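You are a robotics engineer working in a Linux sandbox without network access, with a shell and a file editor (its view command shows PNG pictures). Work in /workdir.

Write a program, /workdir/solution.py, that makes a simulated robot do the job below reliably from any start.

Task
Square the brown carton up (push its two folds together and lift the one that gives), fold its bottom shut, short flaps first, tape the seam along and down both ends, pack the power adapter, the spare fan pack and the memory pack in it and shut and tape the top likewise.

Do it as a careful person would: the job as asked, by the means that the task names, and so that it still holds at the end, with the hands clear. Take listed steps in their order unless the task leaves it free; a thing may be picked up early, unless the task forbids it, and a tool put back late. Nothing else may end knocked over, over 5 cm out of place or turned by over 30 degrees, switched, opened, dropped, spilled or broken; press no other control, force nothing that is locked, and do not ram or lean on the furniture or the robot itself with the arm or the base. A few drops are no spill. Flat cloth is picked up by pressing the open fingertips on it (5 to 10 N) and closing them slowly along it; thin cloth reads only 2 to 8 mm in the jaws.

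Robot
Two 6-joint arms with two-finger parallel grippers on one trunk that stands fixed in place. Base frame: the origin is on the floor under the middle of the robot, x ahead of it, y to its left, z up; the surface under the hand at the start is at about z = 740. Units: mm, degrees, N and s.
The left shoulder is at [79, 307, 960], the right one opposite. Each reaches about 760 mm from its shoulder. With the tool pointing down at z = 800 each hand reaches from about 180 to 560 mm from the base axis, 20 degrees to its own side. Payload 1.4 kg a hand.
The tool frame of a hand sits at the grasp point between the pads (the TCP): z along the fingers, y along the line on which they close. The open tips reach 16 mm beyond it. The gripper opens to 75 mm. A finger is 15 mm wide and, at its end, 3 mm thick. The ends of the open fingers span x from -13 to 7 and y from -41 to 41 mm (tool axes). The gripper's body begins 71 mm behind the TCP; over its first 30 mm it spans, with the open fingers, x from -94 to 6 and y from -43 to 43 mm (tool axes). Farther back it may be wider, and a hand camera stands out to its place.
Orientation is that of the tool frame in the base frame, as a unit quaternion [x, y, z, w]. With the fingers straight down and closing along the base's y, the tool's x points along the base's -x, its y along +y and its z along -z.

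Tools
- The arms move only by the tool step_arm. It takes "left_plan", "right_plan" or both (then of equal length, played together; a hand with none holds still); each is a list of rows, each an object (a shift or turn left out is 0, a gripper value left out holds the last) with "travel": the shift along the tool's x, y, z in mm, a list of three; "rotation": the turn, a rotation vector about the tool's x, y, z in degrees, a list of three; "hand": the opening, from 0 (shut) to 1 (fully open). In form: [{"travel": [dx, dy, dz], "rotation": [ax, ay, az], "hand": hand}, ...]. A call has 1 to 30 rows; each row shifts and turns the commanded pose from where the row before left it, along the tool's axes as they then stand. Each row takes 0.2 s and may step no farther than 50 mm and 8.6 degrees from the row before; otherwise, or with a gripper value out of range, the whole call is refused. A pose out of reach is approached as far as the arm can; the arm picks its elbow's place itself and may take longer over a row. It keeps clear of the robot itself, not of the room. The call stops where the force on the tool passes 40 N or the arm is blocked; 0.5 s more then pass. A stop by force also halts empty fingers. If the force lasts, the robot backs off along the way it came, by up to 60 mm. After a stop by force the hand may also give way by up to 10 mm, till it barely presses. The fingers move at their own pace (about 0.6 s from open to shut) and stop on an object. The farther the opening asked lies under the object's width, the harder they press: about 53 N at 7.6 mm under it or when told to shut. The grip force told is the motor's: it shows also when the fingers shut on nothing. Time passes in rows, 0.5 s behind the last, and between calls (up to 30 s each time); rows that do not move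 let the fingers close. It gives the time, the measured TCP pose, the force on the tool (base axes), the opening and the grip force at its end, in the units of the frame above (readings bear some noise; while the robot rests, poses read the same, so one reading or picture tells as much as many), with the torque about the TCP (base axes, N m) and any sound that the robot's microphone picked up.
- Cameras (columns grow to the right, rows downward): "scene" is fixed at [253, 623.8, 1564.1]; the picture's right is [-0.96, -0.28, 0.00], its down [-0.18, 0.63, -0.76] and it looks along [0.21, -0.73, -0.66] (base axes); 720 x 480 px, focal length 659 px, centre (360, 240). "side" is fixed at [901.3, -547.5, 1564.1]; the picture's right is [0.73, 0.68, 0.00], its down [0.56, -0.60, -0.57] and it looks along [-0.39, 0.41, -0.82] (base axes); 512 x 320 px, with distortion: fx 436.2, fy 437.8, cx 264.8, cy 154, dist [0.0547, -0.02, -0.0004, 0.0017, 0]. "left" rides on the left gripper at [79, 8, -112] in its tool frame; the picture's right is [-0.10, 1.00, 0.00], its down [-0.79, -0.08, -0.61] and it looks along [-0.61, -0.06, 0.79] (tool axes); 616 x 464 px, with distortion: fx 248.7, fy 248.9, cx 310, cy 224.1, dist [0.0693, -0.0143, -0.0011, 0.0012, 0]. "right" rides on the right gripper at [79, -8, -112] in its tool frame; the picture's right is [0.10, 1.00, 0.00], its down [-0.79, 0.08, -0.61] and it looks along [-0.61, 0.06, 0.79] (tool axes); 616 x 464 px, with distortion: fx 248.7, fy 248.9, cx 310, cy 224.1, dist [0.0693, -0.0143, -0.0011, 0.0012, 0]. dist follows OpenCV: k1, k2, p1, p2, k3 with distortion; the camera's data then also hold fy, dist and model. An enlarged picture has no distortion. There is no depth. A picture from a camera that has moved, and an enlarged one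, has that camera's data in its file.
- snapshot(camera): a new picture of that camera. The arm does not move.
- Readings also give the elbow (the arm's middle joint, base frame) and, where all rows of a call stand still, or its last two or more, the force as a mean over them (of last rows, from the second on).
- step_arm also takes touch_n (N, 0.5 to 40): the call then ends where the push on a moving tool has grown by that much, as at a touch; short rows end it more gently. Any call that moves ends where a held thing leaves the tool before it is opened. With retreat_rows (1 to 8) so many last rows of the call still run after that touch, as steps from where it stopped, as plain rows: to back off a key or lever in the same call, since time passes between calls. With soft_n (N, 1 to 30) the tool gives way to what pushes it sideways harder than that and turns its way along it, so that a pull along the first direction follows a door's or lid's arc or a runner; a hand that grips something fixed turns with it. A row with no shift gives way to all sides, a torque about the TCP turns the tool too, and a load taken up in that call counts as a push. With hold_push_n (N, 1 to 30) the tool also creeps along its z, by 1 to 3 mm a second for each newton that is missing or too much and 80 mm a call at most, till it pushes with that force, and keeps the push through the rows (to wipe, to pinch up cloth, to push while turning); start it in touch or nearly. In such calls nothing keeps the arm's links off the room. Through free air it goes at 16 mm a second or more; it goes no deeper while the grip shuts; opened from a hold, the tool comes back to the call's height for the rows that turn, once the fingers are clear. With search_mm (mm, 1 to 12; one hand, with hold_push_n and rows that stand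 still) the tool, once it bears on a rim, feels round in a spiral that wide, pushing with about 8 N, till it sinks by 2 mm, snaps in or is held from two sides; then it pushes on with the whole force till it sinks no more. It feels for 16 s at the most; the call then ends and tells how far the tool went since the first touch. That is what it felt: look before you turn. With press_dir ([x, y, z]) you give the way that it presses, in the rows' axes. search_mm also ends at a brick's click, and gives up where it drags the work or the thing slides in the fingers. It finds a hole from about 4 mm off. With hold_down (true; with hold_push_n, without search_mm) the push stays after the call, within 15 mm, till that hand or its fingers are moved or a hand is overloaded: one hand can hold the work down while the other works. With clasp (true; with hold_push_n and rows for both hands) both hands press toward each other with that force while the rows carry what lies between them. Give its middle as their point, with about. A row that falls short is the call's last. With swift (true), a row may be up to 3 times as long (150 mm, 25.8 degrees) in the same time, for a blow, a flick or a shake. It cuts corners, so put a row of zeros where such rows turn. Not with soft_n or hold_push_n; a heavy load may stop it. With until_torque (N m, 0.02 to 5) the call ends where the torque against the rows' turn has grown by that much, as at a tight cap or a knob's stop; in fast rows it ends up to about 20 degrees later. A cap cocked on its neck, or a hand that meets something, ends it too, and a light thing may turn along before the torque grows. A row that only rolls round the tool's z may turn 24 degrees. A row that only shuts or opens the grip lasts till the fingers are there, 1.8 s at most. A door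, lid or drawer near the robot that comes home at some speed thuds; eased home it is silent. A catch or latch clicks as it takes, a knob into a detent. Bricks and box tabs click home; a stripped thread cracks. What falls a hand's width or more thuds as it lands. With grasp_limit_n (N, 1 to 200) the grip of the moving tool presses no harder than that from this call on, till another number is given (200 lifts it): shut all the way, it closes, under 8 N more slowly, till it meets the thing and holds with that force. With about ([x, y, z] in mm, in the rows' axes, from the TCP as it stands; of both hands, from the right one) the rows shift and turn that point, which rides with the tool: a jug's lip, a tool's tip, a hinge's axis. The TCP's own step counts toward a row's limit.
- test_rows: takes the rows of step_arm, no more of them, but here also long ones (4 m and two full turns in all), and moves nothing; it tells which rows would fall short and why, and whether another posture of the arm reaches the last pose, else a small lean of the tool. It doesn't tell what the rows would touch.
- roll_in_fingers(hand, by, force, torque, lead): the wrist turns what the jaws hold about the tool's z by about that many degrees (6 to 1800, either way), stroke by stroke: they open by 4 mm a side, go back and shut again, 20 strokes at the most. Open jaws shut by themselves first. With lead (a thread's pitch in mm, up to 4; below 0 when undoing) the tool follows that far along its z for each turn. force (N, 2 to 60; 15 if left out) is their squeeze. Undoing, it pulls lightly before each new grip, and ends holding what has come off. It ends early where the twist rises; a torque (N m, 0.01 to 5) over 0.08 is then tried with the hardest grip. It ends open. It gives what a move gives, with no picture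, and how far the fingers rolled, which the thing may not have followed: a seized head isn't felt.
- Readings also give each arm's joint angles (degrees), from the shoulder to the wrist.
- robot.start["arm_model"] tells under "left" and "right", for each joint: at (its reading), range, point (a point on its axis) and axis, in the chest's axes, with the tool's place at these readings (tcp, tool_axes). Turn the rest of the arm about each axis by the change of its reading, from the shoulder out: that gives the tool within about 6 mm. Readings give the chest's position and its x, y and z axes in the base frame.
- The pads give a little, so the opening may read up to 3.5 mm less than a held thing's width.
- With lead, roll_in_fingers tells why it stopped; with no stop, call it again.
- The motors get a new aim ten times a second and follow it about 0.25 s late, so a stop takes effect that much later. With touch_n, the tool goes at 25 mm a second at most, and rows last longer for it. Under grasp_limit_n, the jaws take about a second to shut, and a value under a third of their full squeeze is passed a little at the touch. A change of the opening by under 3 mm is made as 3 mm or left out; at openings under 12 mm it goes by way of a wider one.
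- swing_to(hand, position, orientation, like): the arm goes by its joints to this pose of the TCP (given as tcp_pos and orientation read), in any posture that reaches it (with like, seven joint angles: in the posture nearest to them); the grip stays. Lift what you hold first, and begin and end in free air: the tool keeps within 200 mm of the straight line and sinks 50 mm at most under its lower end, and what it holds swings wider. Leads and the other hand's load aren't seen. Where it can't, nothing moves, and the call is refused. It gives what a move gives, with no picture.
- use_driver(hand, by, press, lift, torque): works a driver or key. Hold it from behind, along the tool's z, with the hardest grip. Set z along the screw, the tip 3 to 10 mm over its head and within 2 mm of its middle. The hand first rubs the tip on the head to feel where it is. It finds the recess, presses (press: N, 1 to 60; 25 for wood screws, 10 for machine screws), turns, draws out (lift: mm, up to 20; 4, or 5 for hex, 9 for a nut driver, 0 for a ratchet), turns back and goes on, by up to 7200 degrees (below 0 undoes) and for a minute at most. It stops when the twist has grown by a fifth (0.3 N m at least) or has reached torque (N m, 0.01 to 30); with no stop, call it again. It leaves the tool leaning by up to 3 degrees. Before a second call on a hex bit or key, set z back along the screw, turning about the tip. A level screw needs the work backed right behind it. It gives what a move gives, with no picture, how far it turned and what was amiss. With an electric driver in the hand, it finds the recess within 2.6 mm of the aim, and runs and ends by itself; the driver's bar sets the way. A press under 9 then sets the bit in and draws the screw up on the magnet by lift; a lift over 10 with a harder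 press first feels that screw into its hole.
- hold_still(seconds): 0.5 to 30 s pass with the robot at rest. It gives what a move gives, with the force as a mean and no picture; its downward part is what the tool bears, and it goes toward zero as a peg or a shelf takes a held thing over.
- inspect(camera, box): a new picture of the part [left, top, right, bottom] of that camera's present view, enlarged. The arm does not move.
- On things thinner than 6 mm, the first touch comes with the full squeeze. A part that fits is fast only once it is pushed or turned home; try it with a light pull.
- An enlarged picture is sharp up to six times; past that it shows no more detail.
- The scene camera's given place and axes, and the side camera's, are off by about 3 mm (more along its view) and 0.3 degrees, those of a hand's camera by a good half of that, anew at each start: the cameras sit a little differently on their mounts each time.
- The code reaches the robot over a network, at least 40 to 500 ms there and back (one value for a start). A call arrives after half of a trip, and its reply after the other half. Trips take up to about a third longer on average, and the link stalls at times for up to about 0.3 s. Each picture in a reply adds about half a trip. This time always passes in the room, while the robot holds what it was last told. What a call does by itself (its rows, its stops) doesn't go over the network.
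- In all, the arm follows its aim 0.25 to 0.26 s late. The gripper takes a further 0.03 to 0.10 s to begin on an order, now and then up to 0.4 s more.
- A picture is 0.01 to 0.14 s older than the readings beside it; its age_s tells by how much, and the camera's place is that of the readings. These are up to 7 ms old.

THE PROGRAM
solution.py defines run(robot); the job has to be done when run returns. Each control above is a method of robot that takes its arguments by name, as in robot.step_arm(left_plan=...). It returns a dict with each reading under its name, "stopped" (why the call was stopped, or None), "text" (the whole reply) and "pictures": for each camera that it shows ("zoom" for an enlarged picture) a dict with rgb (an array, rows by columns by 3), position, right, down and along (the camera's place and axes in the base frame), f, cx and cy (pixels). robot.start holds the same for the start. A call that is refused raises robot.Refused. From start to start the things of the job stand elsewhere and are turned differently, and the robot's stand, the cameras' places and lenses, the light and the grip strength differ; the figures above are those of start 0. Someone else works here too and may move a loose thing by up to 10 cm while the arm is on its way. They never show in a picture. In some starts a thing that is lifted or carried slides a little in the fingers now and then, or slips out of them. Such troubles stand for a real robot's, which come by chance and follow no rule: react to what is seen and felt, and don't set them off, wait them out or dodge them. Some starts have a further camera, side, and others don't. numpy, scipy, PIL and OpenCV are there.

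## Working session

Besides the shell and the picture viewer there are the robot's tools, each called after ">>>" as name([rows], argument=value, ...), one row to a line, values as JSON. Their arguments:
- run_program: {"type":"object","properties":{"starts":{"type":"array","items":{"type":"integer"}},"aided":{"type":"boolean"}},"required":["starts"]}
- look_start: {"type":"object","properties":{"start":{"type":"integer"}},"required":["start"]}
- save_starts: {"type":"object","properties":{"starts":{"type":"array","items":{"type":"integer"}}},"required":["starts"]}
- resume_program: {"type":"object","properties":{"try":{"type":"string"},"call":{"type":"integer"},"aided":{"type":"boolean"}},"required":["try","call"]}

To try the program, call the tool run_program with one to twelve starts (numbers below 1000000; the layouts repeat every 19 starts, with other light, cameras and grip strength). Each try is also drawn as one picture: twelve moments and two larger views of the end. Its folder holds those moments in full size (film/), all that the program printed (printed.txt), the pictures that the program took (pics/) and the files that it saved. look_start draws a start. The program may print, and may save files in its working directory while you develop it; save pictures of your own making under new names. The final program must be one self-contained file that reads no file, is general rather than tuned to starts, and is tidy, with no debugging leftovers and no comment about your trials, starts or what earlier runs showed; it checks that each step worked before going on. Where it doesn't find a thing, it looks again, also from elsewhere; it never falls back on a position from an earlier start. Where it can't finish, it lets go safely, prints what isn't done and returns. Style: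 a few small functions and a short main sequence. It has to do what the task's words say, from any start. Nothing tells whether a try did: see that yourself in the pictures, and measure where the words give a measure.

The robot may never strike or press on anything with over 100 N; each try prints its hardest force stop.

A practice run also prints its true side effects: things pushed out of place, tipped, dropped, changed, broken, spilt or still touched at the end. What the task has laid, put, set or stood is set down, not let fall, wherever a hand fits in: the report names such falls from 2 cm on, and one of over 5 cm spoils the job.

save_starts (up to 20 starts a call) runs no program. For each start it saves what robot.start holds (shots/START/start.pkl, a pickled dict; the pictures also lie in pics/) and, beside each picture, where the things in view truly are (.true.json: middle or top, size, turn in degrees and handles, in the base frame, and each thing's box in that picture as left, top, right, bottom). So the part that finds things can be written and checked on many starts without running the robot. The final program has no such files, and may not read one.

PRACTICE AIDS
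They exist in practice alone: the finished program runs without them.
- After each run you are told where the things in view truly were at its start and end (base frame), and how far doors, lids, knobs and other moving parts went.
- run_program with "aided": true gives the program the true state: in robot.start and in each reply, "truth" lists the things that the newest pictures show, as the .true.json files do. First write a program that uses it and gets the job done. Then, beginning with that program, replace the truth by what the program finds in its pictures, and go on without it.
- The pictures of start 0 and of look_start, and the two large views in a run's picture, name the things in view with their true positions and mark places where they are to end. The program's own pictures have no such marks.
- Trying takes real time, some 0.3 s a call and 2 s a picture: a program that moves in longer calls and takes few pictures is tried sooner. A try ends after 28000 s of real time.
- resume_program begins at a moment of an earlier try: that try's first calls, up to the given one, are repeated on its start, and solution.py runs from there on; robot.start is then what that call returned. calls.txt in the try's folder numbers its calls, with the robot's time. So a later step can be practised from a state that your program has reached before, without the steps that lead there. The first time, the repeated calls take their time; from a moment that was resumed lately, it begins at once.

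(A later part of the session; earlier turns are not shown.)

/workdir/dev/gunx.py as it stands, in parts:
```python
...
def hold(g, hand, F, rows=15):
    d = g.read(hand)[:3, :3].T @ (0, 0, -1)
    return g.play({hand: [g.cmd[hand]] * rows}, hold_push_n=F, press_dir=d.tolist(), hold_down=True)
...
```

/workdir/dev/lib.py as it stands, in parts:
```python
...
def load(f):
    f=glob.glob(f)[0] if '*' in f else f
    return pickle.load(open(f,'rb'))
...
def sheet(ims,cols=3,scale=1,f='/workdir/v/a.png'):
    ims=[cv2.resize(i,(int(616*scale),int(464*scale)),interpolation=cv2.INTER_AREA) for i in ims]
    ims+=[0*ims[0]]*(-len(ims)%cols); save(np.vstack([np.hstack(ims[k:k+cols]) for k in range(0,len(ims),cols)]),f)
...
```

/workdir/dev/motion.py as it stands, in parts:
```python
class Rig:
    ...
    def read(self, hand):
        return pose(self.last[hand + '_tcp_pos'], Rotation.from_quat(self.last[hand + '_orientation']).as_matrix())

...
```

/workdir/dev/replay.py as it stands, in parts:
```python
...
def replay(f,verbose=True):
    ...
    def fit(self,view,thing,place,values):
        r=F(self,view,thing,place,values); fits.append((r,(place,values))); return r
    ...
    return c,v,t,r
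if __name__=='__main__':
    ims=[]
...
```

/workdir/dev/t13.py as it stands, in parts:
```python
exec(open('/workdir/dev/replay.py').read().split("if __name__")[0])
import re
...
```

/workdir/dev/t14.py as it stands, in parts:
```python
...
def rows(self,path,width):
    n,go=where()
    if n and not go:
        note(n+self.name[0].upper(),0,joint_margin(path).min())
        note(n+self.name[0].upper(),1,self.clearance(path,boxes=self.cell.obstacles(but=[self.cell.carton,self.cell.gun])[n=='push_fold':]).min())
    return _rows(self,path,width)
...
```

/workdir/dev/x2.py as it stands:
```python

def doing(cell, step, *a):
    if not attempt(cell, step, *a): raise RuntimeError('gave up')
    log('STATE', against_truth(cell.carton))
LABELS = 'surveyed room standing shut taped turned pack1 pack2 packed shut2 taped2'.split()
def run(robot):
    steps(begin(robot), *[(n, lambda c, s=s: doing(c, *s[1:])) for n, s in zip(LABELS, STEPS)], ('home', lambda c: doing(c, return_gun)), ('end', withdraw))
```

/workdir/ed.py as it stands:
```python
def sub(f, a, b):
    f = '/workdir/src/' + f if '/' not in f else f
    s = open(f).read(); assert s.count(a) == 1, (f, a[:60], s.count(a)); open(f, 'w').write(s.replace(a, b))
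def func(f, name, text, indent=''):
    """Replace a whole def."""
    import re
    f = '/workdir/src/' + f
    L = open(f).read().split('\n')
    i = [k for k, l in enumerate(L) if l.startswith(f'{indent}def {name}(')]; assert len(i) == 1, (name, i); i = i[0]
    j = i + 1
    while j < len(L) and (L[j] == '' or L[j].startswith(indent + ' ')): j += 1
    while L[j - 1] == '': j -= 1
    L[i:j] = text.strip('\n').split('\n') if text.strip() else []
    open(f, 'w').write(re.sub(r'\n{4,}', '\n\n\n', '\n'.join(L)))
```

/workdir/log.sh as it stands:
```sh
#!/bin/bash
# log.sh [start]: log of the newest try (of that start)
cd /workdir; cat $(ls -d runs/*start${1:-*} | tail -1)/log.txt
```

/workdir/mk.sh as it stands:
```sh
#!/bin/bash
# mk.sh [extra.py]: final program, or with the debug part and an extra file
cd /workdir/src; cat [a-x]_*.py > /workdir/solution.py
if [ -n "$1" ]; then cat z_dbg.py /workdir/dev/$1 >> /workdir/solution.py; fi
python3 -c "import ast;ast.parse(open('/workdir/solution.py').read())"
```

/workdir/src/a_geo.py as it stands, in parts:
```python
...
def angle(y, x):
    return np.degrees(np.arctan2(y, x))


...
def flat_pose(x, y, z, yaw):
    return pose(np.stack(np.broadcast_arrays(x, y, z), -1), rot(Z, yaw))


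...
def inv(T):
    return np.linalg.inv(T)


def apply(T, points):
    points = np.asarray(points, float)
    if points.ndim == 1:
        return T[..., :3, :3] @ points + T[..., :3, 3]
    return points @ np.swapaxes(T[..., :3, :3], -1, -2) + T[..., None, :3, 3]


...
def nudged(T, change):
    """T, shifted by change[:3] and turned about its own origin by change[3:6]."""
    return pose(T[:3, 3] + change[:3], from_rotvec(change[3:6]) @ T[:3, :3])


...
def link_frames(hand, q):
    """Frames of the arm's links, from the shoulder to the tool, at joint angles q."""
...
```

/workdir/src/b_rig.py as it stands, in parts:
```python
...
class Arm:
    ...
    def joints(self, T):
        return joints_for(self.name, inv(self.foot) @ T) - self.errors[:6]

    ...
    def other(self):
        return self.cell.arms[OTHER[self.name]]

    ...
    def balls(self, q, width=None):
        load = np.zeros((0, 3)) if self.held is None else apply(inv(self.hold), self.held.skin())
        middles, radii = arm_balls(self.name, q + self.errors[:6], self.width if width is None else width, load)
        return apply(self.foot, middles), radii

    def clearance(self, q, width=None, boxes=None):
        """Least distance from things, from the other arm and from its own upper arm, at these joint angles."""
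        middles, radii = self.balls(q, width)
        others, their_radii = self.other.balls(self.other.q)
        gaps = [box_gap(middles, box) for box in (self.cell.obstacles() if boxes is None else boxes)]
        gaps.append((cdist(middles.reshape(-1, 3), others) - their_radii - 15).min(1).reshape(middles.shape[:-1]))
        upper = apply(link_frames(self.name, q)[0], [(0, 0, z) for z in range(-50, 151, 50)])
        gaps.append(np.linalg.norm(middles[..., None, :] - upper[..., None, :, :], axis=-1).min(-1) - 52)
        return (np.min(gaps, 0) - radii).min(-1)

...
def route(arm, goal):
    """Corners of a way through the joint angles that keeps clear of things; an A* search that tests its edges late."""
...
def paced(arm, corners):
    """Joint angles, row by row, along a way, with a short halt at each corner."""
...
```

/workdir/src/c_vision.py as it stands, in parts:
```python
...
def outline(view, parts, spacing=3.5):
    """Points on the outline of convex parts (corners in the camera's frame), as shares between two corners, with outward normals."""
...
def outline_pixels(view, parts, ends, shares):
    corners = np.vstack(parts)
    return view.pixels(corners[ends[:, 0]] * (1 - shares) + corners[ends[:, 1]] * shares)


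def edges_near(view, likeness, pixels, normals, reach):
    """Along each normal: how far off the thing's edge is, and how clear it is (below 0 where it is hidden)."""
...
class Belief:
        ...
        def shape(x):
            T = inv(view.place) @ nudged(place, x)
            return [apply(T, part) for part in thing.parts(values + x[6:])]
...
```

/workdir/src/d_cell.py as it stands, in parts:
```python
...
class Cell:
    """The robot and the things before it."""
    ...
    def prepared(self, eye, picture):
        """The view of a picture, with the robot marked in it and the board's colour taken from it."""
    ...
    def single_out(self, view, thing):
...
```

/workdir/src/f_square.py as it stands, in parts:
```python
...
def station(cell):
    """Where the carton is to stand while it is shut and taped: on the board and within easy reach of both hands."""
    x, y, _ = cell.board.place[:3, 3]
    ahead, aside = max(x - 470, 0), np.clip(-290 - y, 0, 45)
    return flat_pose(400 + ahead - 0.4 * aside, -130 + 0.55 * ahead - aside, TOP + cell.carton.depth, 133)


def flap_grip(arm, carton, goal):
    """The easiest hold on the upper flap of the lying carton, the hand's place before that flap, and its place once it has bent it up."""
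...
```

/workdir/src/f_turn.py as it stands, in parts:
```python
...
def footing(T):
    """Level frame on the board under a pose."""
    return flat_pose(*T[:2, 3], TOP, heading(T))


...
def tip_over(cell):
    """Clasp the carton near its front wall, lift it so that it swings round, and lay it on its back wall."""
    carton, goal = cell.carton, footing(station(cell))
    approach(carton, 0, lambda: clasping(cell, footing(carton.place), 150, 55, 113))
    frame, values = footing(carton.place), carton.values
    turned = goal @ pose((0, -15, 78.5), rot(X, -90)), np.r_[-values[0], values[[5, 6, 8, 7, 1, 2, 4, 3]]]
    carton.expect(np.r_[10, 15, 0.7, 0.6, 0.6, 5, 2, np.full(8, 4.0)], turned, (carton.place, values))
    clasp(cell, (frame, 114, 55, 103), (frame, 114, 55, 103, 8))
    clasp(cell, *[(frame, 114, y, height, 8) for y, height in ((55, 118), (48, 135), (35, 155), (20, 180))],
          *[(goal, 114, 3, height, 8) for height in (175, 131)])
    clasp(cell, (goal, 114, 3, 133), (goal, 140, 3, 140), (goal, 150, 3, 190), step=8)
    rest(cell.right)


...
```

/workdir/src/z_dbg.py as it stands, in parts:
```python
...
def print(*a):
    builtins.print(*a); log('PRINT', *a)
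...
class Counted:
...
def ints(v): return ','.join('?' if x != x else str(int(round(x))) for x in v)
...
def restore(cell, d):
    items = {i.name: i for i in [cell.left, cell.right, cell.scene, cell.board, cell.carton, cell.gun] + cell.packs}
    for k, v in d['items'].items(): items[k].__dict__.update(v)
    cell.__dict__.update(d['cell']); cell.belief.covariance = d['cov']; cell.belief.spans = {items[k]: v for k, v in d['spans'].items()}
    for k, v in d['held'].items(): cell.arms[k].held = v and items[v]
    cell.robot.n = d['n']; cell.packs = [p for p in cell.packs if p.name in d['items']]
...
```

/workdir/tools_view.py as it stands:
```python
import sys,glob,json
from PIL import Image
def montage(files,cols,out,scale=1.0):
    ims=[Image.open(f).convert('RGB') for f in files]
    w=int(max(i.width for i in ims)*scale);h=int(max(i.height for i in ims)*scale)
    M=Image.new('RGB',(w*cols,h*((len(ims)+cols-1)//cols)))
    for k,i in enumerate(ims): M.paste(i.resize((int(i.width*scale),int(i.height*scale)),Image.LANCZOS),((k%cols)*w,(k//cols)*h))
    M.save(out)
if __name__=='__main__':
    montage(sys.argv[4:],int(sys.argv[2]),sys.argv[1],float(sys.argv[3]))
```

View /workdir/v/a.png

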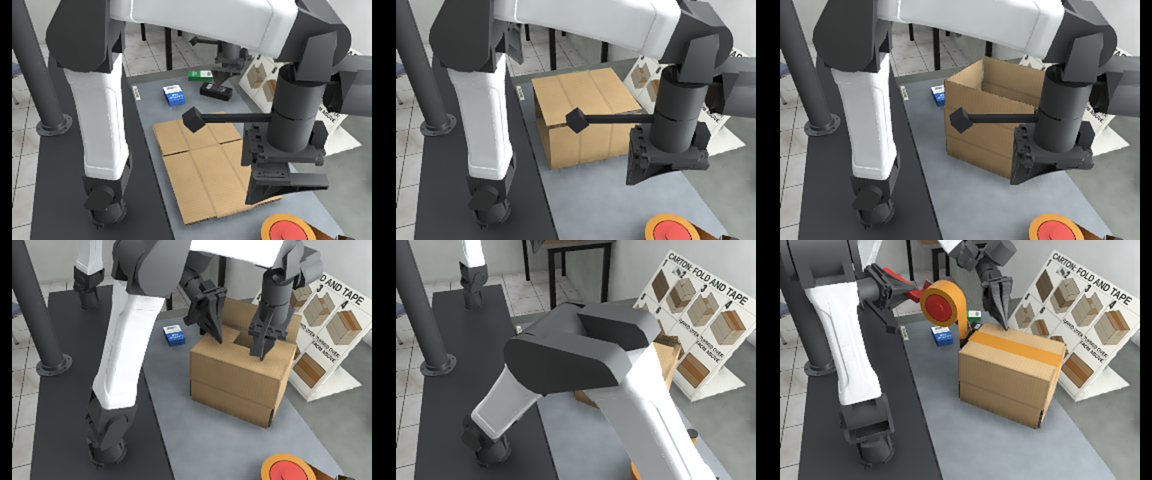

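```bash
cd /workdir && cat > dev/t16.py <<'E'
import sys; sys.argv=['x']
exec(open('/workdir/dev/replay.py').read().split("if __name__")[0])
c,v,t,r=replay('/workdir/runs/075_start2/s006.pkl')
a=c.left; hold,before,bent=flap_grip(a,c.carton,station(c))
print('slant',angle(-hold[0,2],-hold[2,2]), 'before',before[:3,3],before[:3,2].round(2)*100,before[:3,0].round(2)*100)
def gap(q):
    m,r=a.balls(q,60); o,ro=a.other.balls(a.other.q); d=cdist(m,o)-ro-r[:,None]; i,j=np.unravel_index(d.argmin(),d.shape)
    return round(d.min()),i,len(m),m[i],j,o[j]
for T in (before,bent): print(gap(a.joints(T)),a.joints(T))
P=paced(a,route(a,a.joints(before)))
for k,q in enumerate(P): print(k+1,*gap(q))
print(c.right.q)
E
python3 dev/t16.py; python3 tools_view.py v/a.png 2 0.8 $(ls runs/075_start2/film/*.png | sed -n '11,12p')
```

```text
s006 carton [(np.float64(0.78), 115), (np.float64(0.66), 100), (np.float64(0.67), 102), (np.float64(0.67), 102), (np.float64(0.79), 118), (np.float64(0.78), 115), (np.float64(0.79), 117), (np.float64(0.27), 44), (np.float64(0.56), 99), (np.float64(0.69), 104), (np.float64(0.67), 100), (np.float64(0.54), 94), (np.float64(0.69), 103), (np.float64(0.69), 104), (np.float64(0.67), 102), (np.float64(0.69), 104), (np.float64(0.55), 95), (np.float64(0.68), 103), (np.float64(0.68), 102), (np.float64(0.54), 96), (np.float64(0.68), 102)] 2.0 err 2,0,0,0 T 0,93,?,90,90 E 0,0,0,1,1
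slant 52.0 before [ 249.1 -193.9  911.3] [ 96. -19. -21.] [ 13.  95. -27.]
(135, np.int64(29), 58, array([ 185.5, -259.9,  995.5]), np.int64(41), array([ 203.5, -359.5, 1084.1])) [ 86.2  51.4  77.9   3.6 158.9 -37. ]
(124, np.int64(29), 58, array([ 269.1, -244.8, 1005.5]), np.int64(33), array([ 301.5, -353.9, 1055.6])) [ 76.6  49.4  83.2 -12.5 151.1 -51. ]
1 211 27 58 [ 229.8 -150.2 1088.4] 41 [ 203.5 -359.5 1084.1]
2 190 27 58 [ 224.  -170.2 1078.4] 41 [ 203.5 -359.5 1084.1]
3 171 27 58 [ 217.3 -189.6 1066.8] 41 [ 203.5 -359.5 1084.1]
4 154 27 58 [ 209.9 -208.3 1053.6] 41 [ 203.5 -359.5 1084.1]
5 141 27 58 [ 201.8 -225.9 1038.9] 41 [ 203.5 -359.5 1084.1]
6 133 27 58 [ 192.9 -242.4 1022.6] 41 [ 203.5 -359.5 1084.1]
7 130 46 58 [ 185.1 -234.8 1051.3] 41 [ 203.5 -359.5 1084.1]
8 119 29 58 [ 204.3 -241.3 1071.5] 41 [ 203.5 -359.5 1084.1]
9 105 29 58 [ 185.5 -259.9 1055.5] 41 [ 203.5 -359.5 1084.1]
10 105 29 58 [ 185.5 -259.9 1055.5] 41 [ 203.5 -359.5 1084.1]
11 116 29 58 [ 185.6 -261.  1025.5] 41 [ 203.5 -359.5 1084.1]
12 135 29 58 [ 185.5 -259.9  995.5] 41 [ 203.5 -359.5 1084.1]
13 135 29 58 [ 185.5 -259.9  995.5] 41 [ 203.5 -359.5 1084.1]
[-23.5   6.3  95.8  79.2  88.5  -1. ]
```

View /workdir/v/a.png

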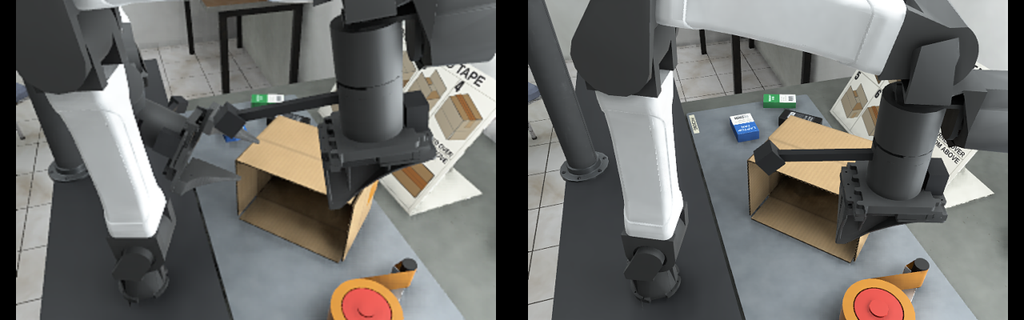

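```bash
cd /workdir && cat >> dev/t16.py <<'E'
up=apply(link_frames('right',c.right.q)[0],[(0,0,z) for z in range(-50,265,10)])
for k,q in enumerate(P):
    m,r=a.balls(q,60); d=cdist(m,up).min(1)-r; print(k+1,d.min().round(),d.argmin(),m[d.argmin()], (d[-8:]).round())
E
python3 dev/t16.py | tail -13; grep -h "would meet" runs/0[67]*/log.txt | sed 's/.*(row/(row/' | cut -c1-90 | sort | uniq -c | sort -rn | head -8
```

```text
1 207.0 26 [ 205.4 -140.8 1111.7] [220. 238. 257. 484. 437. 391. 346. 302.]
2 186.0 26 [ 198. -161. 1100.] [199. 219. 239. 466. 419. 373. 328. 283.]
3 166.0 26 [ 189.9 -180.5 1086.6] [178. 199. 220. 447. 400. 355. 309. 265.]
4 146.0 26 [ 181.2 -199.3 1071.5] [157. 179. 201. 428. 382. 336. 291. 246.]
5 127.0 26 [ 171.9 -217.2 1054.8] [136. 159. 182. 409. 363. 318. 273. 228.]
6 108.0 26 [ 161.9 -234.  1036.5] [115. 139. 164. 391. 345. 300. 255. 210.]
7 91.0 26 [ 151.2 -249.4 1016.7] [ 95. 120. 146. 373. 327. 282. 237. 192.]
8 74.0 26 [ 139.8 -263.2  995.4] [ 76. 103. 130. 355. 310. 265. 221. 176.]
9 59.0 26 [ 127.6 -275.   972.7] [ 59.  87. 116. 338. 294. 250. 206. 161.]
10 59.0 26 [ 127.6 -275.   972.7] [ 59.  87. 116. 338. 294. 250. 206. 161.]
11 56.0 50 [  84.  -204.8  988.3] [ 56.  85. 113. 325. 283. 241. 199. 157.]
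12 56.0 50 [  83.9 -203.7  958.3] [ 56.  84. 113. 312. 272. 233. 193. 154.]
13 56.0 50 [  83.9 -203.7  958.3] [ 56.  84. 113. 312. 272. 233. 193. 154.]
      6 (row 1: the arm would meet the other arm; short by 10.0 mm and 2.0 degrees)
      3 (row 1: the arm would meet the other arm; short by 15.0 mm and 0.0 degrees; no clear postu
      2 (row 1: the arm would meet the robot's body; short by 0.0 mm and 0.0 degrees)", 'right_wri
      2 (row 1: the arm would meet the other arm; short by 12.0 mm and 0.0 degrees)
      1 (row 9: the arm would meet the other arm; short by 9.0 mm and 3.0 degrees)
      1 (row 6: the arm would meet the other arm; short by 6.0 mm and 0.0 degrees) / the left fore
      1 (row 6: the arm would meet the other arm; short by 4.0 mm and 1.0 degrees) / the right upp
      1 (row 4: the arm would meet the robot's body; short by 13.0 mm and 1.0 degrees)
```

```bash
cd /workdir && python3 - <<'E'
exec(open('ed.py').read())
sub('b_rig.py', '''        upper = apply(link_frames(self.name, q)[0], [(0, 0, z) for z in range(-50, 151, 50)])
        gaps.append(np.linalg.norm(middles[..., None, :] - upper[..., None, :, :], axis=-1).min(-1) - 52)
''', '''        for name, angles, top, radius in ((self.name, q, 150, 52), (self.other.name, self.other.q, 250, 72)):
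            upper = apply(link_frames(name, angles)[0], [(0, 0, z) for z in range(-50, top + 1, 50)])
            gaps.append(np.linalg.norm(middles[..., None, :] - upper[..., None, :, :], axis=-1).min(-1) - radius)
''')
sub('f_turn.py', '''lay it on its back wall."""
    carton, goal = cell.carton, footing(station(cell))''', '''lay it on its back wall."""
    carton, goal = cell.carton, footing(station(cell)) @ flat_pose(-5, -10, 0, -22)''')
sub('/workdir/dev/t14.py', "if n and not go:", "if n and not go and not (self.held is self.cell.carton):")
E
./mk.sh x2.py; time OMP_NUM_THREADS=1 python3 dev/t14.py 0 2 6 7 9 11 14 16
```

```text
0 OK 3233 fpm 
2 OK 3068 fp push_foldL[32,0,0] stand_upL[12,3,99] lay_tapeR[21,0,99]
6 OK 3301 fpm lay_tapeR[17,-16,99]
7 OK 3015 f stand_upL[13,4,99] lay_tapeR[21,0,99]
9 OK 3239 fpm fold_shorR[11,64,-23] crease_leR[11,49,-24] fold_longR[13,51,-19] lay_tapeR[31,2,99] tip_overR[11,58,-20]
11 OK 3143 fp lay_tapeR[21,0,99]
14 OK 3198 fpm crease_leR[11,50,-20]
16 OK 3277 fpmf fold_shorR[11,65,-22] crease_leR[11,49,-22] fold_longR[12,51,-19] lay_tapeR[31,3,99] tip_overR[12,58,-20]
real	0m56.931s
user	1m49.958s
sys	0m0.725s
```

>>> resume_program(try="074_start2", call=233, aided=true)

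```text
start 2: the program ran to its end; ended at 1911 s after 617 calls; force stops 1, the hardest at 40 N; side effects: none; picture: runs/076_start2/film.png
truly, at the start (base frame, mm): brown carton middle [330.0, -55.0, 750.0], turned -90.0 degrees; power adapter middle [452.0, 132.0, 763.0], turned -87.0 degrees; brown carton inside top [290.0, -55.0, 826.0], turned -90.0 degrees; spare fan pack middle [217.0, 118.0, 761.0], turned -120.0 degrees; memory pack middle [444.0, 279.0, 758.0], turned 72.0 degrees; brown carton back wall middle [330.0, -205.0, 759.0], turned to 178.0 degrees (shut 90.0, open 0.0); grey work board middle [360.0, -130.0, 744.0], turned -90.0 degrees; brown carton left wall middle [330.0, -20.0, 756.0], turned to 2.0 degrees (shut 90.0, open 0.0); brown carton front bottom flap middle [246.0, -55.0, 750.0], turned to 0.0 degrees (shut 90.0, open 0.0); brown carton back bottom flap middle [246.0, -205.0, 759.0], turned to 0.0 degrees (shut 90.0, open 0.0); brown carton left bottom flap middle [250.0, -20.0, 756.0], turned to 0.0 degrees (shut 90.0, open 0.0); brown carton front top flap middle [414.0, -55.0, 750.0], turned to 0.0 degrees (shut 90.0, open 0.0); brown carton back top flap middle [414.0, -205.0, 759.0], turned to 0.0 degrees (shut 90.0, open 0.0); brown carton right wall middle [330.0, -240.0, 752.0], turned to 2.0 degrees (shut 90.0, open 0.0); brown carton left top flap middle [410.0, -20.0, 756.0], turned to 0.0 degrees (shut 90.0, open 0.0); brown carton right bottom flap middle [250.0, -240.0, 752.0], turned to -0.0 degrees (shut 90.0, open 0.0)
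truly, at the end (base frame, mm): brown carton middle [484.0, -100.0, 795.0], turned -53.0 degrees; power adapter middle [403.0, -185.0, 769.0], turned -138.0 degrees; spare fan pack middle [476.0, -155.0, 768.0], turned -140.0 degrees; memory pack middle [464.0, -159.0, 791.0], turned 39.0 degrees; red tape gun middle [413.0, -440.0, 777.0], turned 92.0 degrees; brown carton back top flap middle [392.0, -170.0, 841.0], turned to 90.3 degrees (shut 90.0, open 0.0); brown carton back wall middle [362.0, -193.0, 795.0], turned to 90.4 degrees (shut 90.0, open 0.0); brown carton right top flap middle [467.0, -205.0, 837.0], turned to 90.0 degrees (shut 90.0, open 0.0); brown carton right wall middle [490.0, -236.0, 795.0], turned to 89.6 degrees (shut 90.0, open 0.0); brown carton back bottom flap middle [392.0, -170.0, 750.0], turned to 90.0 degrees (shut 90.0, open 0.0); brown carton right bottom flap middle [467.0, -205.0, 753.0], turned to 89.7 degrees (shut 90.0, open 0.0); brown carton front top flap middle [453.0, -123.0, 841.0], turned to 90.3 degrees (shut 90.0, open 0.0); brown carton left top flap middle [378.0, -87.0, 827.0], turned to 105.1 degrees (shut 90.0, open 0.0); grey work board middle [361.0, -131.0, 744.0], turned -90.0 degrees; brown carton left wall middle [355.0, -57.0, 795.0], turned to 89.6 degrees (shut 90.0, open 0.0); brown carton front bottom flap middle [453.0, -123.0, 750.0], turned to 90.0 degrees (shut 90.0, open 0.0)
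truly, parts that move: brown carton back wall turns from 90 (shut) to 0 (open) degrees: 178 at the start, 90.3 to 178 on the way, 90.4 at the end; brown carton left wall turns from 90 (shut) to 0 (open) degrees: 2 at the start, 2 to 89.7 on the way, 89.6 at the end; brown carton front bottom flap turns from 90 (shut) to 0 (open) degrees: 0 at the start, 0 to 90.3 on the way, 90 at the end; brown carton back bottom flap turns from 90 (shut) to 0 (open) degrees: 0 at the start, 0 to 90.3 on the way, 90 at the end; brown carton left bottom flap turns from 90 (shut) to 0 (open) degrees: 0 at the start, 0 to 95 on the way, 91.1 at the end; brown carton front top flap turns from 90 (shut) to 0 (open) degrees: 0 at the start, -6 to 90.3 on the way, 90.3 at the end; brown carton back top flap turns from 90 (shut) to 0 (open) degrees: 0 at the start, 0 to 90.7 on the way, 90.3 at the end; brown carton right wall turns from 90 (shut) to 0 (open) degrees: 2 at the start, 2 to 89.7 on the way, 89.6 at the end
Trouble: the flaps do not stay folded.
Trouble: the flaps do not stay folded.
Trouble: a move was stopped: stopped in row 27 (right hand): the force on the tool passed its limit at 40 N (the readings are from after the stop); the commanded pose is now the measured one.
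Trouble: the tape gun lies where it cannot be gripped.
Trouble: the tape gun lies where it cannot be gripped.
Trouble: the tape gun lies where it cannot be gripped.
Trouble: the tape gun lies where it cannot be gripped.
Trouble: the tape gun lies where it cannot be gripped.
```

```bash
cd /workdir && ./log.sh 2 | sed -n '1,/CHECKPOINT turned/p' | cut -c1-130 | tail -19; ./log.sh 2 | grep -E "TROUBLE|MOVED|HOLD|TAPE|INSIDE|STATE|CHECKPOINT" | cut -c1-170 | tail -n +4
```

```text
see8 left carton 0.77/148 d2.3 err 2,1,0,0 T 0,93,90,90,90 E 0,0,0,0,1
see9 scene carton 0.98/90 d3.1 err 2,1,0,0 T 0,93,?,90,90 E 0,0,0,0,1
see10 left carton 0.99/135 d2.9 err 2,1,0,0 T 0,?,90,90,90 E 0,0,1,0,1
[256] l 2,89,-84 F0,1,-1 w60 | 423,-123,826 y111 t0 0,?,90,90,90
[257] l 2,81,-94 F-3,-2,0 w18 | 422,-123,832 y112 t6 0,?,90,90,90
[258] l 1,82,-94 F0,1,0 w3 | 416,-126,835 y112 t12 0,?,90,90,90
[259] l 0,-82,97 F1,0,0 w3 | 394,-124,845 y133 t3 0,0,0,1,-2
see11 left carton 0.86/100 d5.3 err 2,1,9,0 T 0,0,0,1,-2 E -1,-1,0,0,0
HOLD carton 1,1,-3 -2,-4,0
[261] l 0,-82,99 F-2,0,-1 w3 | 396,-125,817 y133 t3 0,0,0,1,-2
[262] l 0,-82,98 F1,0,2 w3 | 397,-126,800 y133 t2 0,0,0,1,-1
[263] l 5,-81,104 F1,0,1 w40 | 399,-128,795 y133 t0 0,0,0,1,-1
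[264] l 48,-80,169 F-1,1,0 w40 | 399,-128,795 y133 t0 0,0,0,1,-1
see12 left carton NO
see13 left carton 0.90/80 d4.0 err 3,-2,-1,0 T 0,0,0,1,-1 E 0,-1,2,1,-1
see14 scene carton 1.00/95 d3.4 err 2,-1,1,0 T 0,0,0,1,-1 E 1,-1,2,2,0
see15 left carton 0.94/90 d2.7 err 1,1,0,0 T 0,0,0,1,-1 E 0,-1,1,2,-1
STATE err 1,1,0,0 T 0,0,0,1,-1 E 0,-1,1,2,-1
CHECKPOINT turned 271 t 632.1
INSIDE power adapter 0.55
STATE err 1,2,1,1 T 0,0,0,1,-1 E 0,-1,1,2,-1
CHECKPOINT pack1 295 t 693.5
INSIDE fan pack 0.44
STATE err 1,2,1,1 T 0,0,0,1,-1 E 0,-1,1,2,-1
CHECKPOINT pack2 316 t 742.0
INSIDE memory pack 0.61
STATE err 1,2,1,1 T 0,0,0,1,-1 E 0,-1,1,2,-1
CHECKPOINT packed 337 t 789.6
TROUBLE the flaps do not stay folded < shut_flaps doing steps <module> _run_code
MOVED power adapter 419,-223,770 -> 399,-188,770 in move call 536 541
MOVED spare fan pack 490,-191,768 -> 467,-151,768 in move call 536 541
MOVED memory pack 477,-193,791 -> 454,-153,791 in move call 536 541
MOVED red tape gun 357,-443,777 -> 403,-437,777 in go call 536 543
TROUBLE the flaps do not stay folded < shut_flaps doing steps <module> _run_code
TROUBLE a move was stopped: stopped in row 27 (right hand): the force on the tool passed its limit at 40 N (the readin < clasp recentre shut_flaps doing
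MOVED power adapter 412,-213,769 -> 403,-189,769 in move call 678 682
MOVED spare fan pack 486,-187,768 -> 478,-165,768 in move call 678 682
MOVED memory pack 475,-190,791 -> 466,-168,791 in move call 678 682
STATE err 1,2,-1,0 T 0,105,87,52,50 E 0,90,85,53,50
CHECKPOINT shut2 746 t 1615.6
HOLD tape gun 4,0,-3 1,-3,0
TAPE right 42,43,65,77,77,74
TAPE left 70,66,63,58,57,56
STATE err 0,-1,0,1 T 0,105,90,90,90 E -1,90,90,86,87
CHECKPOINT taped2 812 t 1791.1
TROUBLE the tape gun lies where it cannot be gripped < best_hold approach take shift_gun return_gun
TROUBLE the tape gun lies where it cannot be gripped < best_hold approach take shift_gun return_gun
TROUBLE the tape gun lies where it cannot be gripped < best_hold approach take shift_gun return_gun
TROUBLE the tape gun lies where it cannot be gripped < best_hold approach take shift_gun return_gun
TROUBLE the tape gun lies where it cannot be gripped < best_hold approach take shift_gun return_gun
```

```bash
cd /workdir && ./log.sh 2 | sed -n '/CHECKPOINT packed/,/TROUBLE/p' | cut -c1-130 | head -48
```

```text
CHECKPOINT packed 337 t 789.6
see35 scene carton 0.92/226 d2.1 err 1,1,0,0 T 0,0,0,1,-1 E 0,-1,1,2,-1
see36 right carton 0.82/106 d2.1 err 1,1,0,0 T 0,0,0,1,-1 E 0,-1,1,1,-1
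[342] r 131,14,108 F1,1,0 | 399,-128,795 y133 t0 0,0,0,1,-1
[343] r 58,14,48 F1,0,4 | 399,-128,795 y133 t0 0,84,0,1,-2
[344] r 102,15,156 F1,1,-1 | 399,-128,795 y133 t0 0,42,0,1,-2
see37 scene carton 0.93/236 d2.2 err 1,1,0,0 T 0,42,0,1,-2 E 0,31,3,0,-1
see38 right carton 0.93/136 d2.5 err 1,2,0,0 T 0,42,0,1,-2 E 0,30,3,0,-1
see39 scene carton 0.93/247 d2.0 err 1,1,0,0 T 0,42,0,1,-2 E 0,31,4,0,-1
see40 right carton 0.96/143 d1.7 err 1,1,0,0 T 0,42,0,1,-2 E 0,31,0,1,-1
[350] r 123,22,102 F0,0,1 w75 | 399,-128,795 y133 t0 0,42,0,1,-2
[351] r 96,21,26 F1,2,3 w75 | 399,-128,795 y133 t0 0,107,0,1,-2
[352] r 95,21,6 F0,0,3 w75 | 399,-128,795 y133 t0 0,125,?,1,-2
[353] r 90,21,0 F0,-1,2 w44 | 398,-128,795 y132 t0 0,136,?,1,-2
      [354] stopped in row 8 (right hand): the held thing left the tool; the commanded pose is now the measured one
[355] r 109,22,-2 F-2,-1,1 w9 | 402,-132,795 y132 t0 0,172,?,1,-2
[356] r 100,22,8 F0,-1,0 w75 | 402,-132,795 y132 t0 0,126,?,1,-2
[357] r 104,23,153 F1,1,-2 w75 | 402,-132,795 y132 t0 0,95,0,1,-2
see41 scene carton 0.91/219 d2.2 err 1,1,0,1 T 0,95,0,1,-2 E 0,92,1,1,-1
see42 right carton 0.97/257 d0.9 err 1,2,-1,0 T 0,95,0,1,-2 E 0,30,-1,1,-2
see43 scene carton 0.92/234 d1.9 err 1,1,-1,0 T 0,95,0,1,-2 E 0,30,-1,1,-2
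see44 right carton 0.93/154 d1.4 err 1,2,-1,0 T 0,95,0,1,-2 E 0,30,-2,1,-2
[363] r 124,21,104 F0,3,0 w75 | 402,-132,795 y132 t0 0,95,0,1,-2
[364] r 96,19,22 F-1,0,1 w75 | 402,-132,795 y132 t0 0,112,?,1,-2
[365] r 96,19,3 F0,0,1 w75 | 402,-132,795 y132 t0 0,128,?,1,-2
[366] r 91,21,-1 F0,3,2 w45 | 402,-132,795 y132 t0 0,136,?,1,-2
[367] r 109,21,-2 F-1,3,0 w13 | 405,-135,795 y132 t0 0,169,?,1,-2
[368] r 99,21,10 F1,-1,1 w75 | 405,-135,795 y132 t0 0,124,?,1,-1
[369] r 103,21,151 F0,0,-2 w75 | 405,-135,795 y132 t0 0,98,0,1,-1
see45 scene carton 0.91/219 d2.2 err 1,2,-1,0 T 0,98,0,1,-1 E 0,92,0,1,-2
see46 right carton 0.96/261 d0.9 err 1,2,-1,0 T 0,98,0,1,-1 E 0,29,-2,1,-2
see47 scene carton 0.92/234 d1.8 err 1,2,-1,0 T 0,98,0,1,-1 E 0,30,-2,1,-2
see48 right carton 0.91/149 d1.3 err 1,2,-1,0 T 0,98,0,1,-1 E 0,30,-2,1,-2
[375] r 127,18,102 F0,-1,0 w75 | 405,-135,795 y132 t0 0,98,0,1,-1
[376] r 97,18,22 F0,0,1 w75 | 405,-135,795 y132 t0 0,113,?,1,-2
[377] r 97,19,3 F-1,0,1 w75 | 405,-135,795 y132 t0 0,129,?,1,-2
[378] r 91,19,-2 F-1,3,1 w45 | 405,-135,795 y132 t0 0,136,?,1,-2
[379] r 109,18,-3 F-1,-3,0 w11 | 407,-138,795 y132 t0 0,170,?,1,-2
[380] r 99,20,7 F-1,0,0 w75 | 407,-138,795 y132 t0 0,126,?,1,-2
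[381] r 104,18,151 F1,-3,1 w75 | 407,-138,795 y132 t0 0,101,0,1,-2
see49 scene carton 0.91/219 d2.2 err 1,3,-1,0 T 0,101,0,1,-2 E 0,92,-1,1,-2
see50 right carton 0.91/244 d1.0 err 1,3,-1,0 T 0,101,0,1,-2 E 0,28,-3,1,-2
see51 scene carton 0.91/233 d1.8 err 1,3,-1,0 T 0,101,0,1,-2 E 0,30,-3,1,-2
see52 right carton 0.91/153 d1.3 err 1,3,-1,0 T 0,101,0,1,-2 E 0,30,-3,1,-2
[387] r 129,18,103 F-1,-2,0 w75 | 407,-138,795 y132 t0 0,101,0,1,-2
[388] r 98,17,21 F0,0,2 w75 | 407,-138,795 y132 t0 0,114,?,1,-2
[389] r 98,18,2 F1,1,1 w75 | 407,-138,795 y132 t0 0,129,?,1,-2
[390] r 92,19,-2 F0,2,2 w45 | 407,-137,795 y132 t0 0,137,?,1,-2
```

```bash
cd /workdir && cat > dev/t17.py <<'E'
"""t17.py RUN n...: all hypotheses of a look side by side; green supported, red not"""
import sys; args=sys.argv[1:]; sys.argv=['x']
exec(open('/workdir/dev/replay.py').read().split("if __name__")[0])
ims=[]
for n in args[1:]:
    d=load(glob.glob(f'/workdir/runs/{args[0]}*/s{int(n):03d}.pkl')[0]); st=d['state']; c=Cell(Counted(type('R',(),dict(start=st['cell']['last'],Refused=None)))); restore(c,st)
    t={i.name:i for i in [c.board,c.carton,c.gun]+c.packs}[d['thing']]; eye=c.scene if d['eye']=='scene' else c.arms[d['eye']]
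    v=c.prepared(eye,d['picture']); c.single_out(v,t)
    for place,values in ([(t.place,t.values)]+t.guesses)[:3]:
        f=c.belief.fit(v,t,place,values); P,V=nudged(place,f.change),values+f.change[6:]
        parts=[apply(inv(v.place)@P,p) for p in t.parts(V)]; e,s,nn=outline(v,parts); px=outline_pixels(v,parts,e,s)
        off,cl=edges_near(v,t.colours(v)[0],px,nn,4); im=(v.rgb*(0.6+0.4*v.free[...,None])).astype(np.uint8).copy()
        for p,o,k in zip(px,off,cl): cv2.circle(im,(int(p[0]),int(p[1])),1,(0,0,255) if k<0 else (0,255,0) if abs(o)<2 and k>0.19 else (255,0,0),-1)
        cv2.putText(im,f'{n} {f.share:.2f}/{f.count} {ints(V[:5])}',(5,im.shape[0]-8),0,0.8,(255,255,0),2); ims.append(im)
sheet(ims,2,0.9)
E
python3 dev/t17.py 076 42 43
```

```text
(no output)
```

View /workdir/v/a.png

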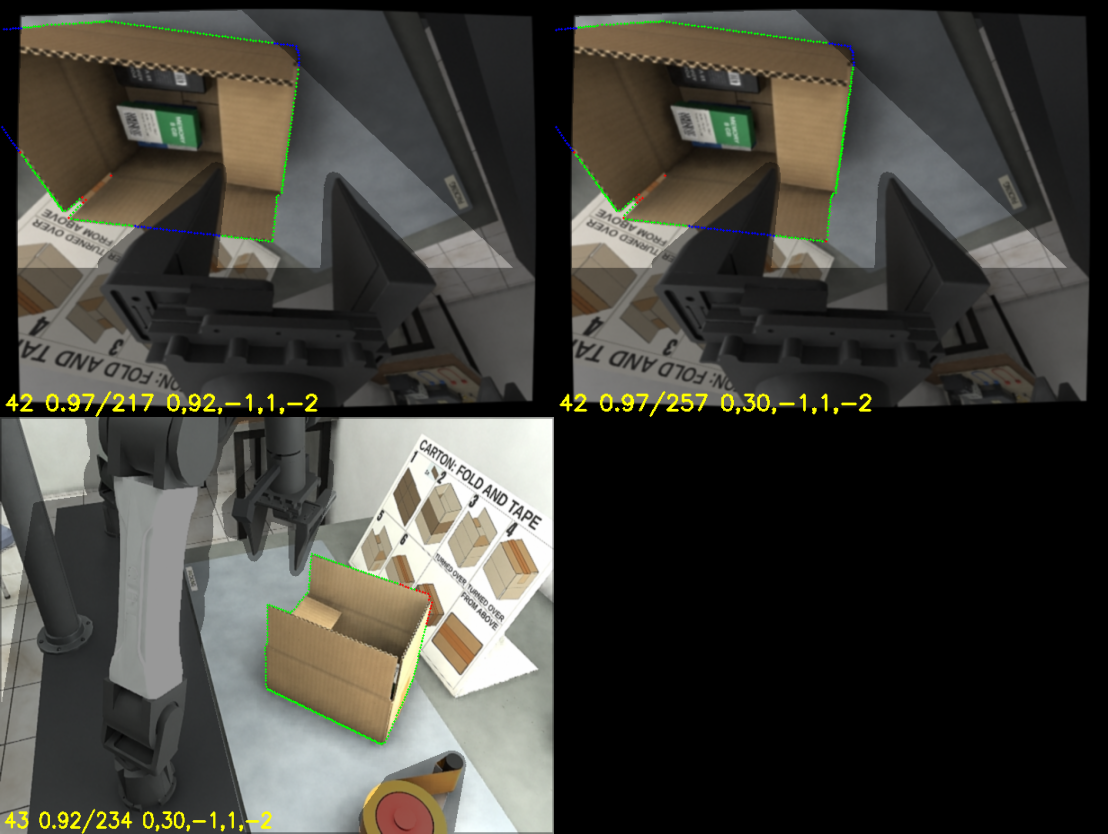

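```bash
cd /workdir && ./log.sh 2 | grep -n -B12 -A8 "MOVED red tape gun" | cut -c1-150 | cut -d- -f2-; ./log.sh 2 | grep -B7 -A3 "TROUBLE a move was stopped: stopped" | cut -c1-150
```

```text
[531] r 97,28,9 F0,0,0 w75 | 435,-175,796 y127 t0 0,123,0,1,-1
[532] r 103,28,153 F0,3,-1 w75 | 435,-175,796 y127 t0 0,105,0,1,-1
see98 scene carton 0.87/215 d2.3 err 2,3,-2,0 T 0,105,0,1,-1 E -1,92,4,1,-2
see99 right carton 0.97/257 d0.9 err 2,3,-2,0 T 0,105,0,1,-1 E 0,29,-2,1,-2
see100 scene carton 0.99/73 d3.1 err 2,2,-2,0 T 0,105,0,1,-1 E 0,29,-2,1,-2
see101 left carton 0.96/54 d4.3 err 2,2,-2,0 T 0,105,0,1,-1 E 0,29,-2,1,-2
see102 right carton 0.86/124 d1.6 err 1,2,-2,0 T 0,105,0,1,-1 E 0,29,-2,1,-2
MOVED power adapter 419,-223,770 -> 399,-188,770 in move call 536 541
MOVED spare fan pack 490,-191,768 -> 467,-151,768 in move call 536 541
MOVED memory pack 477,-193,791 -> 454,-153,791 in move call 536 541
[541] l 116,-1,30 F2,-2,-1 r -115,6,36 F-9,1,1 | 411,-139,796 y131 t0 0,105,0,1,-1
[542] l 162,6,81 F0,0,-1 r -137,7,82 F1,1,0 | 410,-138,796 y131 t0 0,105,0,1,-1
443,777 -> 403,-437,777 in go call 536 543
see103 left carton 0.83/116 d2.6 err 2,2,-2,0 T 0,105,0,1,-1 E 0,29,-2,2,-2
see104 scene carton 0.91/233 d2.1 err 1,2,-2,0 T 0,105,0,1,-1 E 0,30,-2,1,-2
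see105 right carton 0.96/183 d1.3 err 1,2,-2,0 T 0,105,0,1,-1 E 0,30,-2,1,-2
[550] r 127,25,103 F0,0,1 w75 | 410,-138,796 y131 t0 0,105,0,1,-1
[551] r 96,25,23 F0,-1,2 w75 | 410,-138,796 y131 t0 0,110,0,1,-1
[552] r 96,25,3 F0,0,0 w75 | 410,-138,796 y131 t0 0,128,0,1,-1
[553] r 90,26,-1 F0,3,1 w45 | 410,-138,796 y131 t0 0,135,0,1,-1
[554] r 109,26,-2 F-1,3,1 w11 | 412,-142,796 y131 t0 0,170,0,1,-1
[673] r 103,36,156 F0,0,-1 w75 | 433,-176,796 y125 t0 0,105,0,1,-1
see144 scene carton 0.84/211 d2.3 err 1,4,-2,0 T 0,105,0,1,-1 E 0,92,3,1,-2
see145 right carton 0.93/235 d1.0 err 1,3,-2,0 T 0,105,0,1,-1 E 0,31,-1,1,-2
see146 scene carton 0.87/73 d3.4 err 1,4,-2,0 T 0,105,0,1,-1 E 0,31,-1,1,-2
see147 left carton 0.98/54 d4.5 err 1,3,-2,0 T 0,105,0,1,-1 E 0,31,-1,1,-2
see148 right carton 0.80/117 d1.2 err 1,1,-1,0 T 0,105,0,1,-1 E 0,31,-1,1,-1
      [682] stopped in row 27 (right hand): the force on the tool passed its limit at 40 N (the readings are from after the stop); the commanded pose 
TROUBLE a move was stopped: stopped in row 27 (right hand): the force on the tool passed its limit at 40 N (the readin < clasp recentre shut_flaps doi
MOVED power adapter 412,-213,769 -> 403,-189,769 in move call 678 682
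MOVED spare fan pack 486,-187,768 -> 478,-165,768 in move call 678 682
MOVED memory pack 475,-190,791 -> 466,-168,791 in move call 678 682
```

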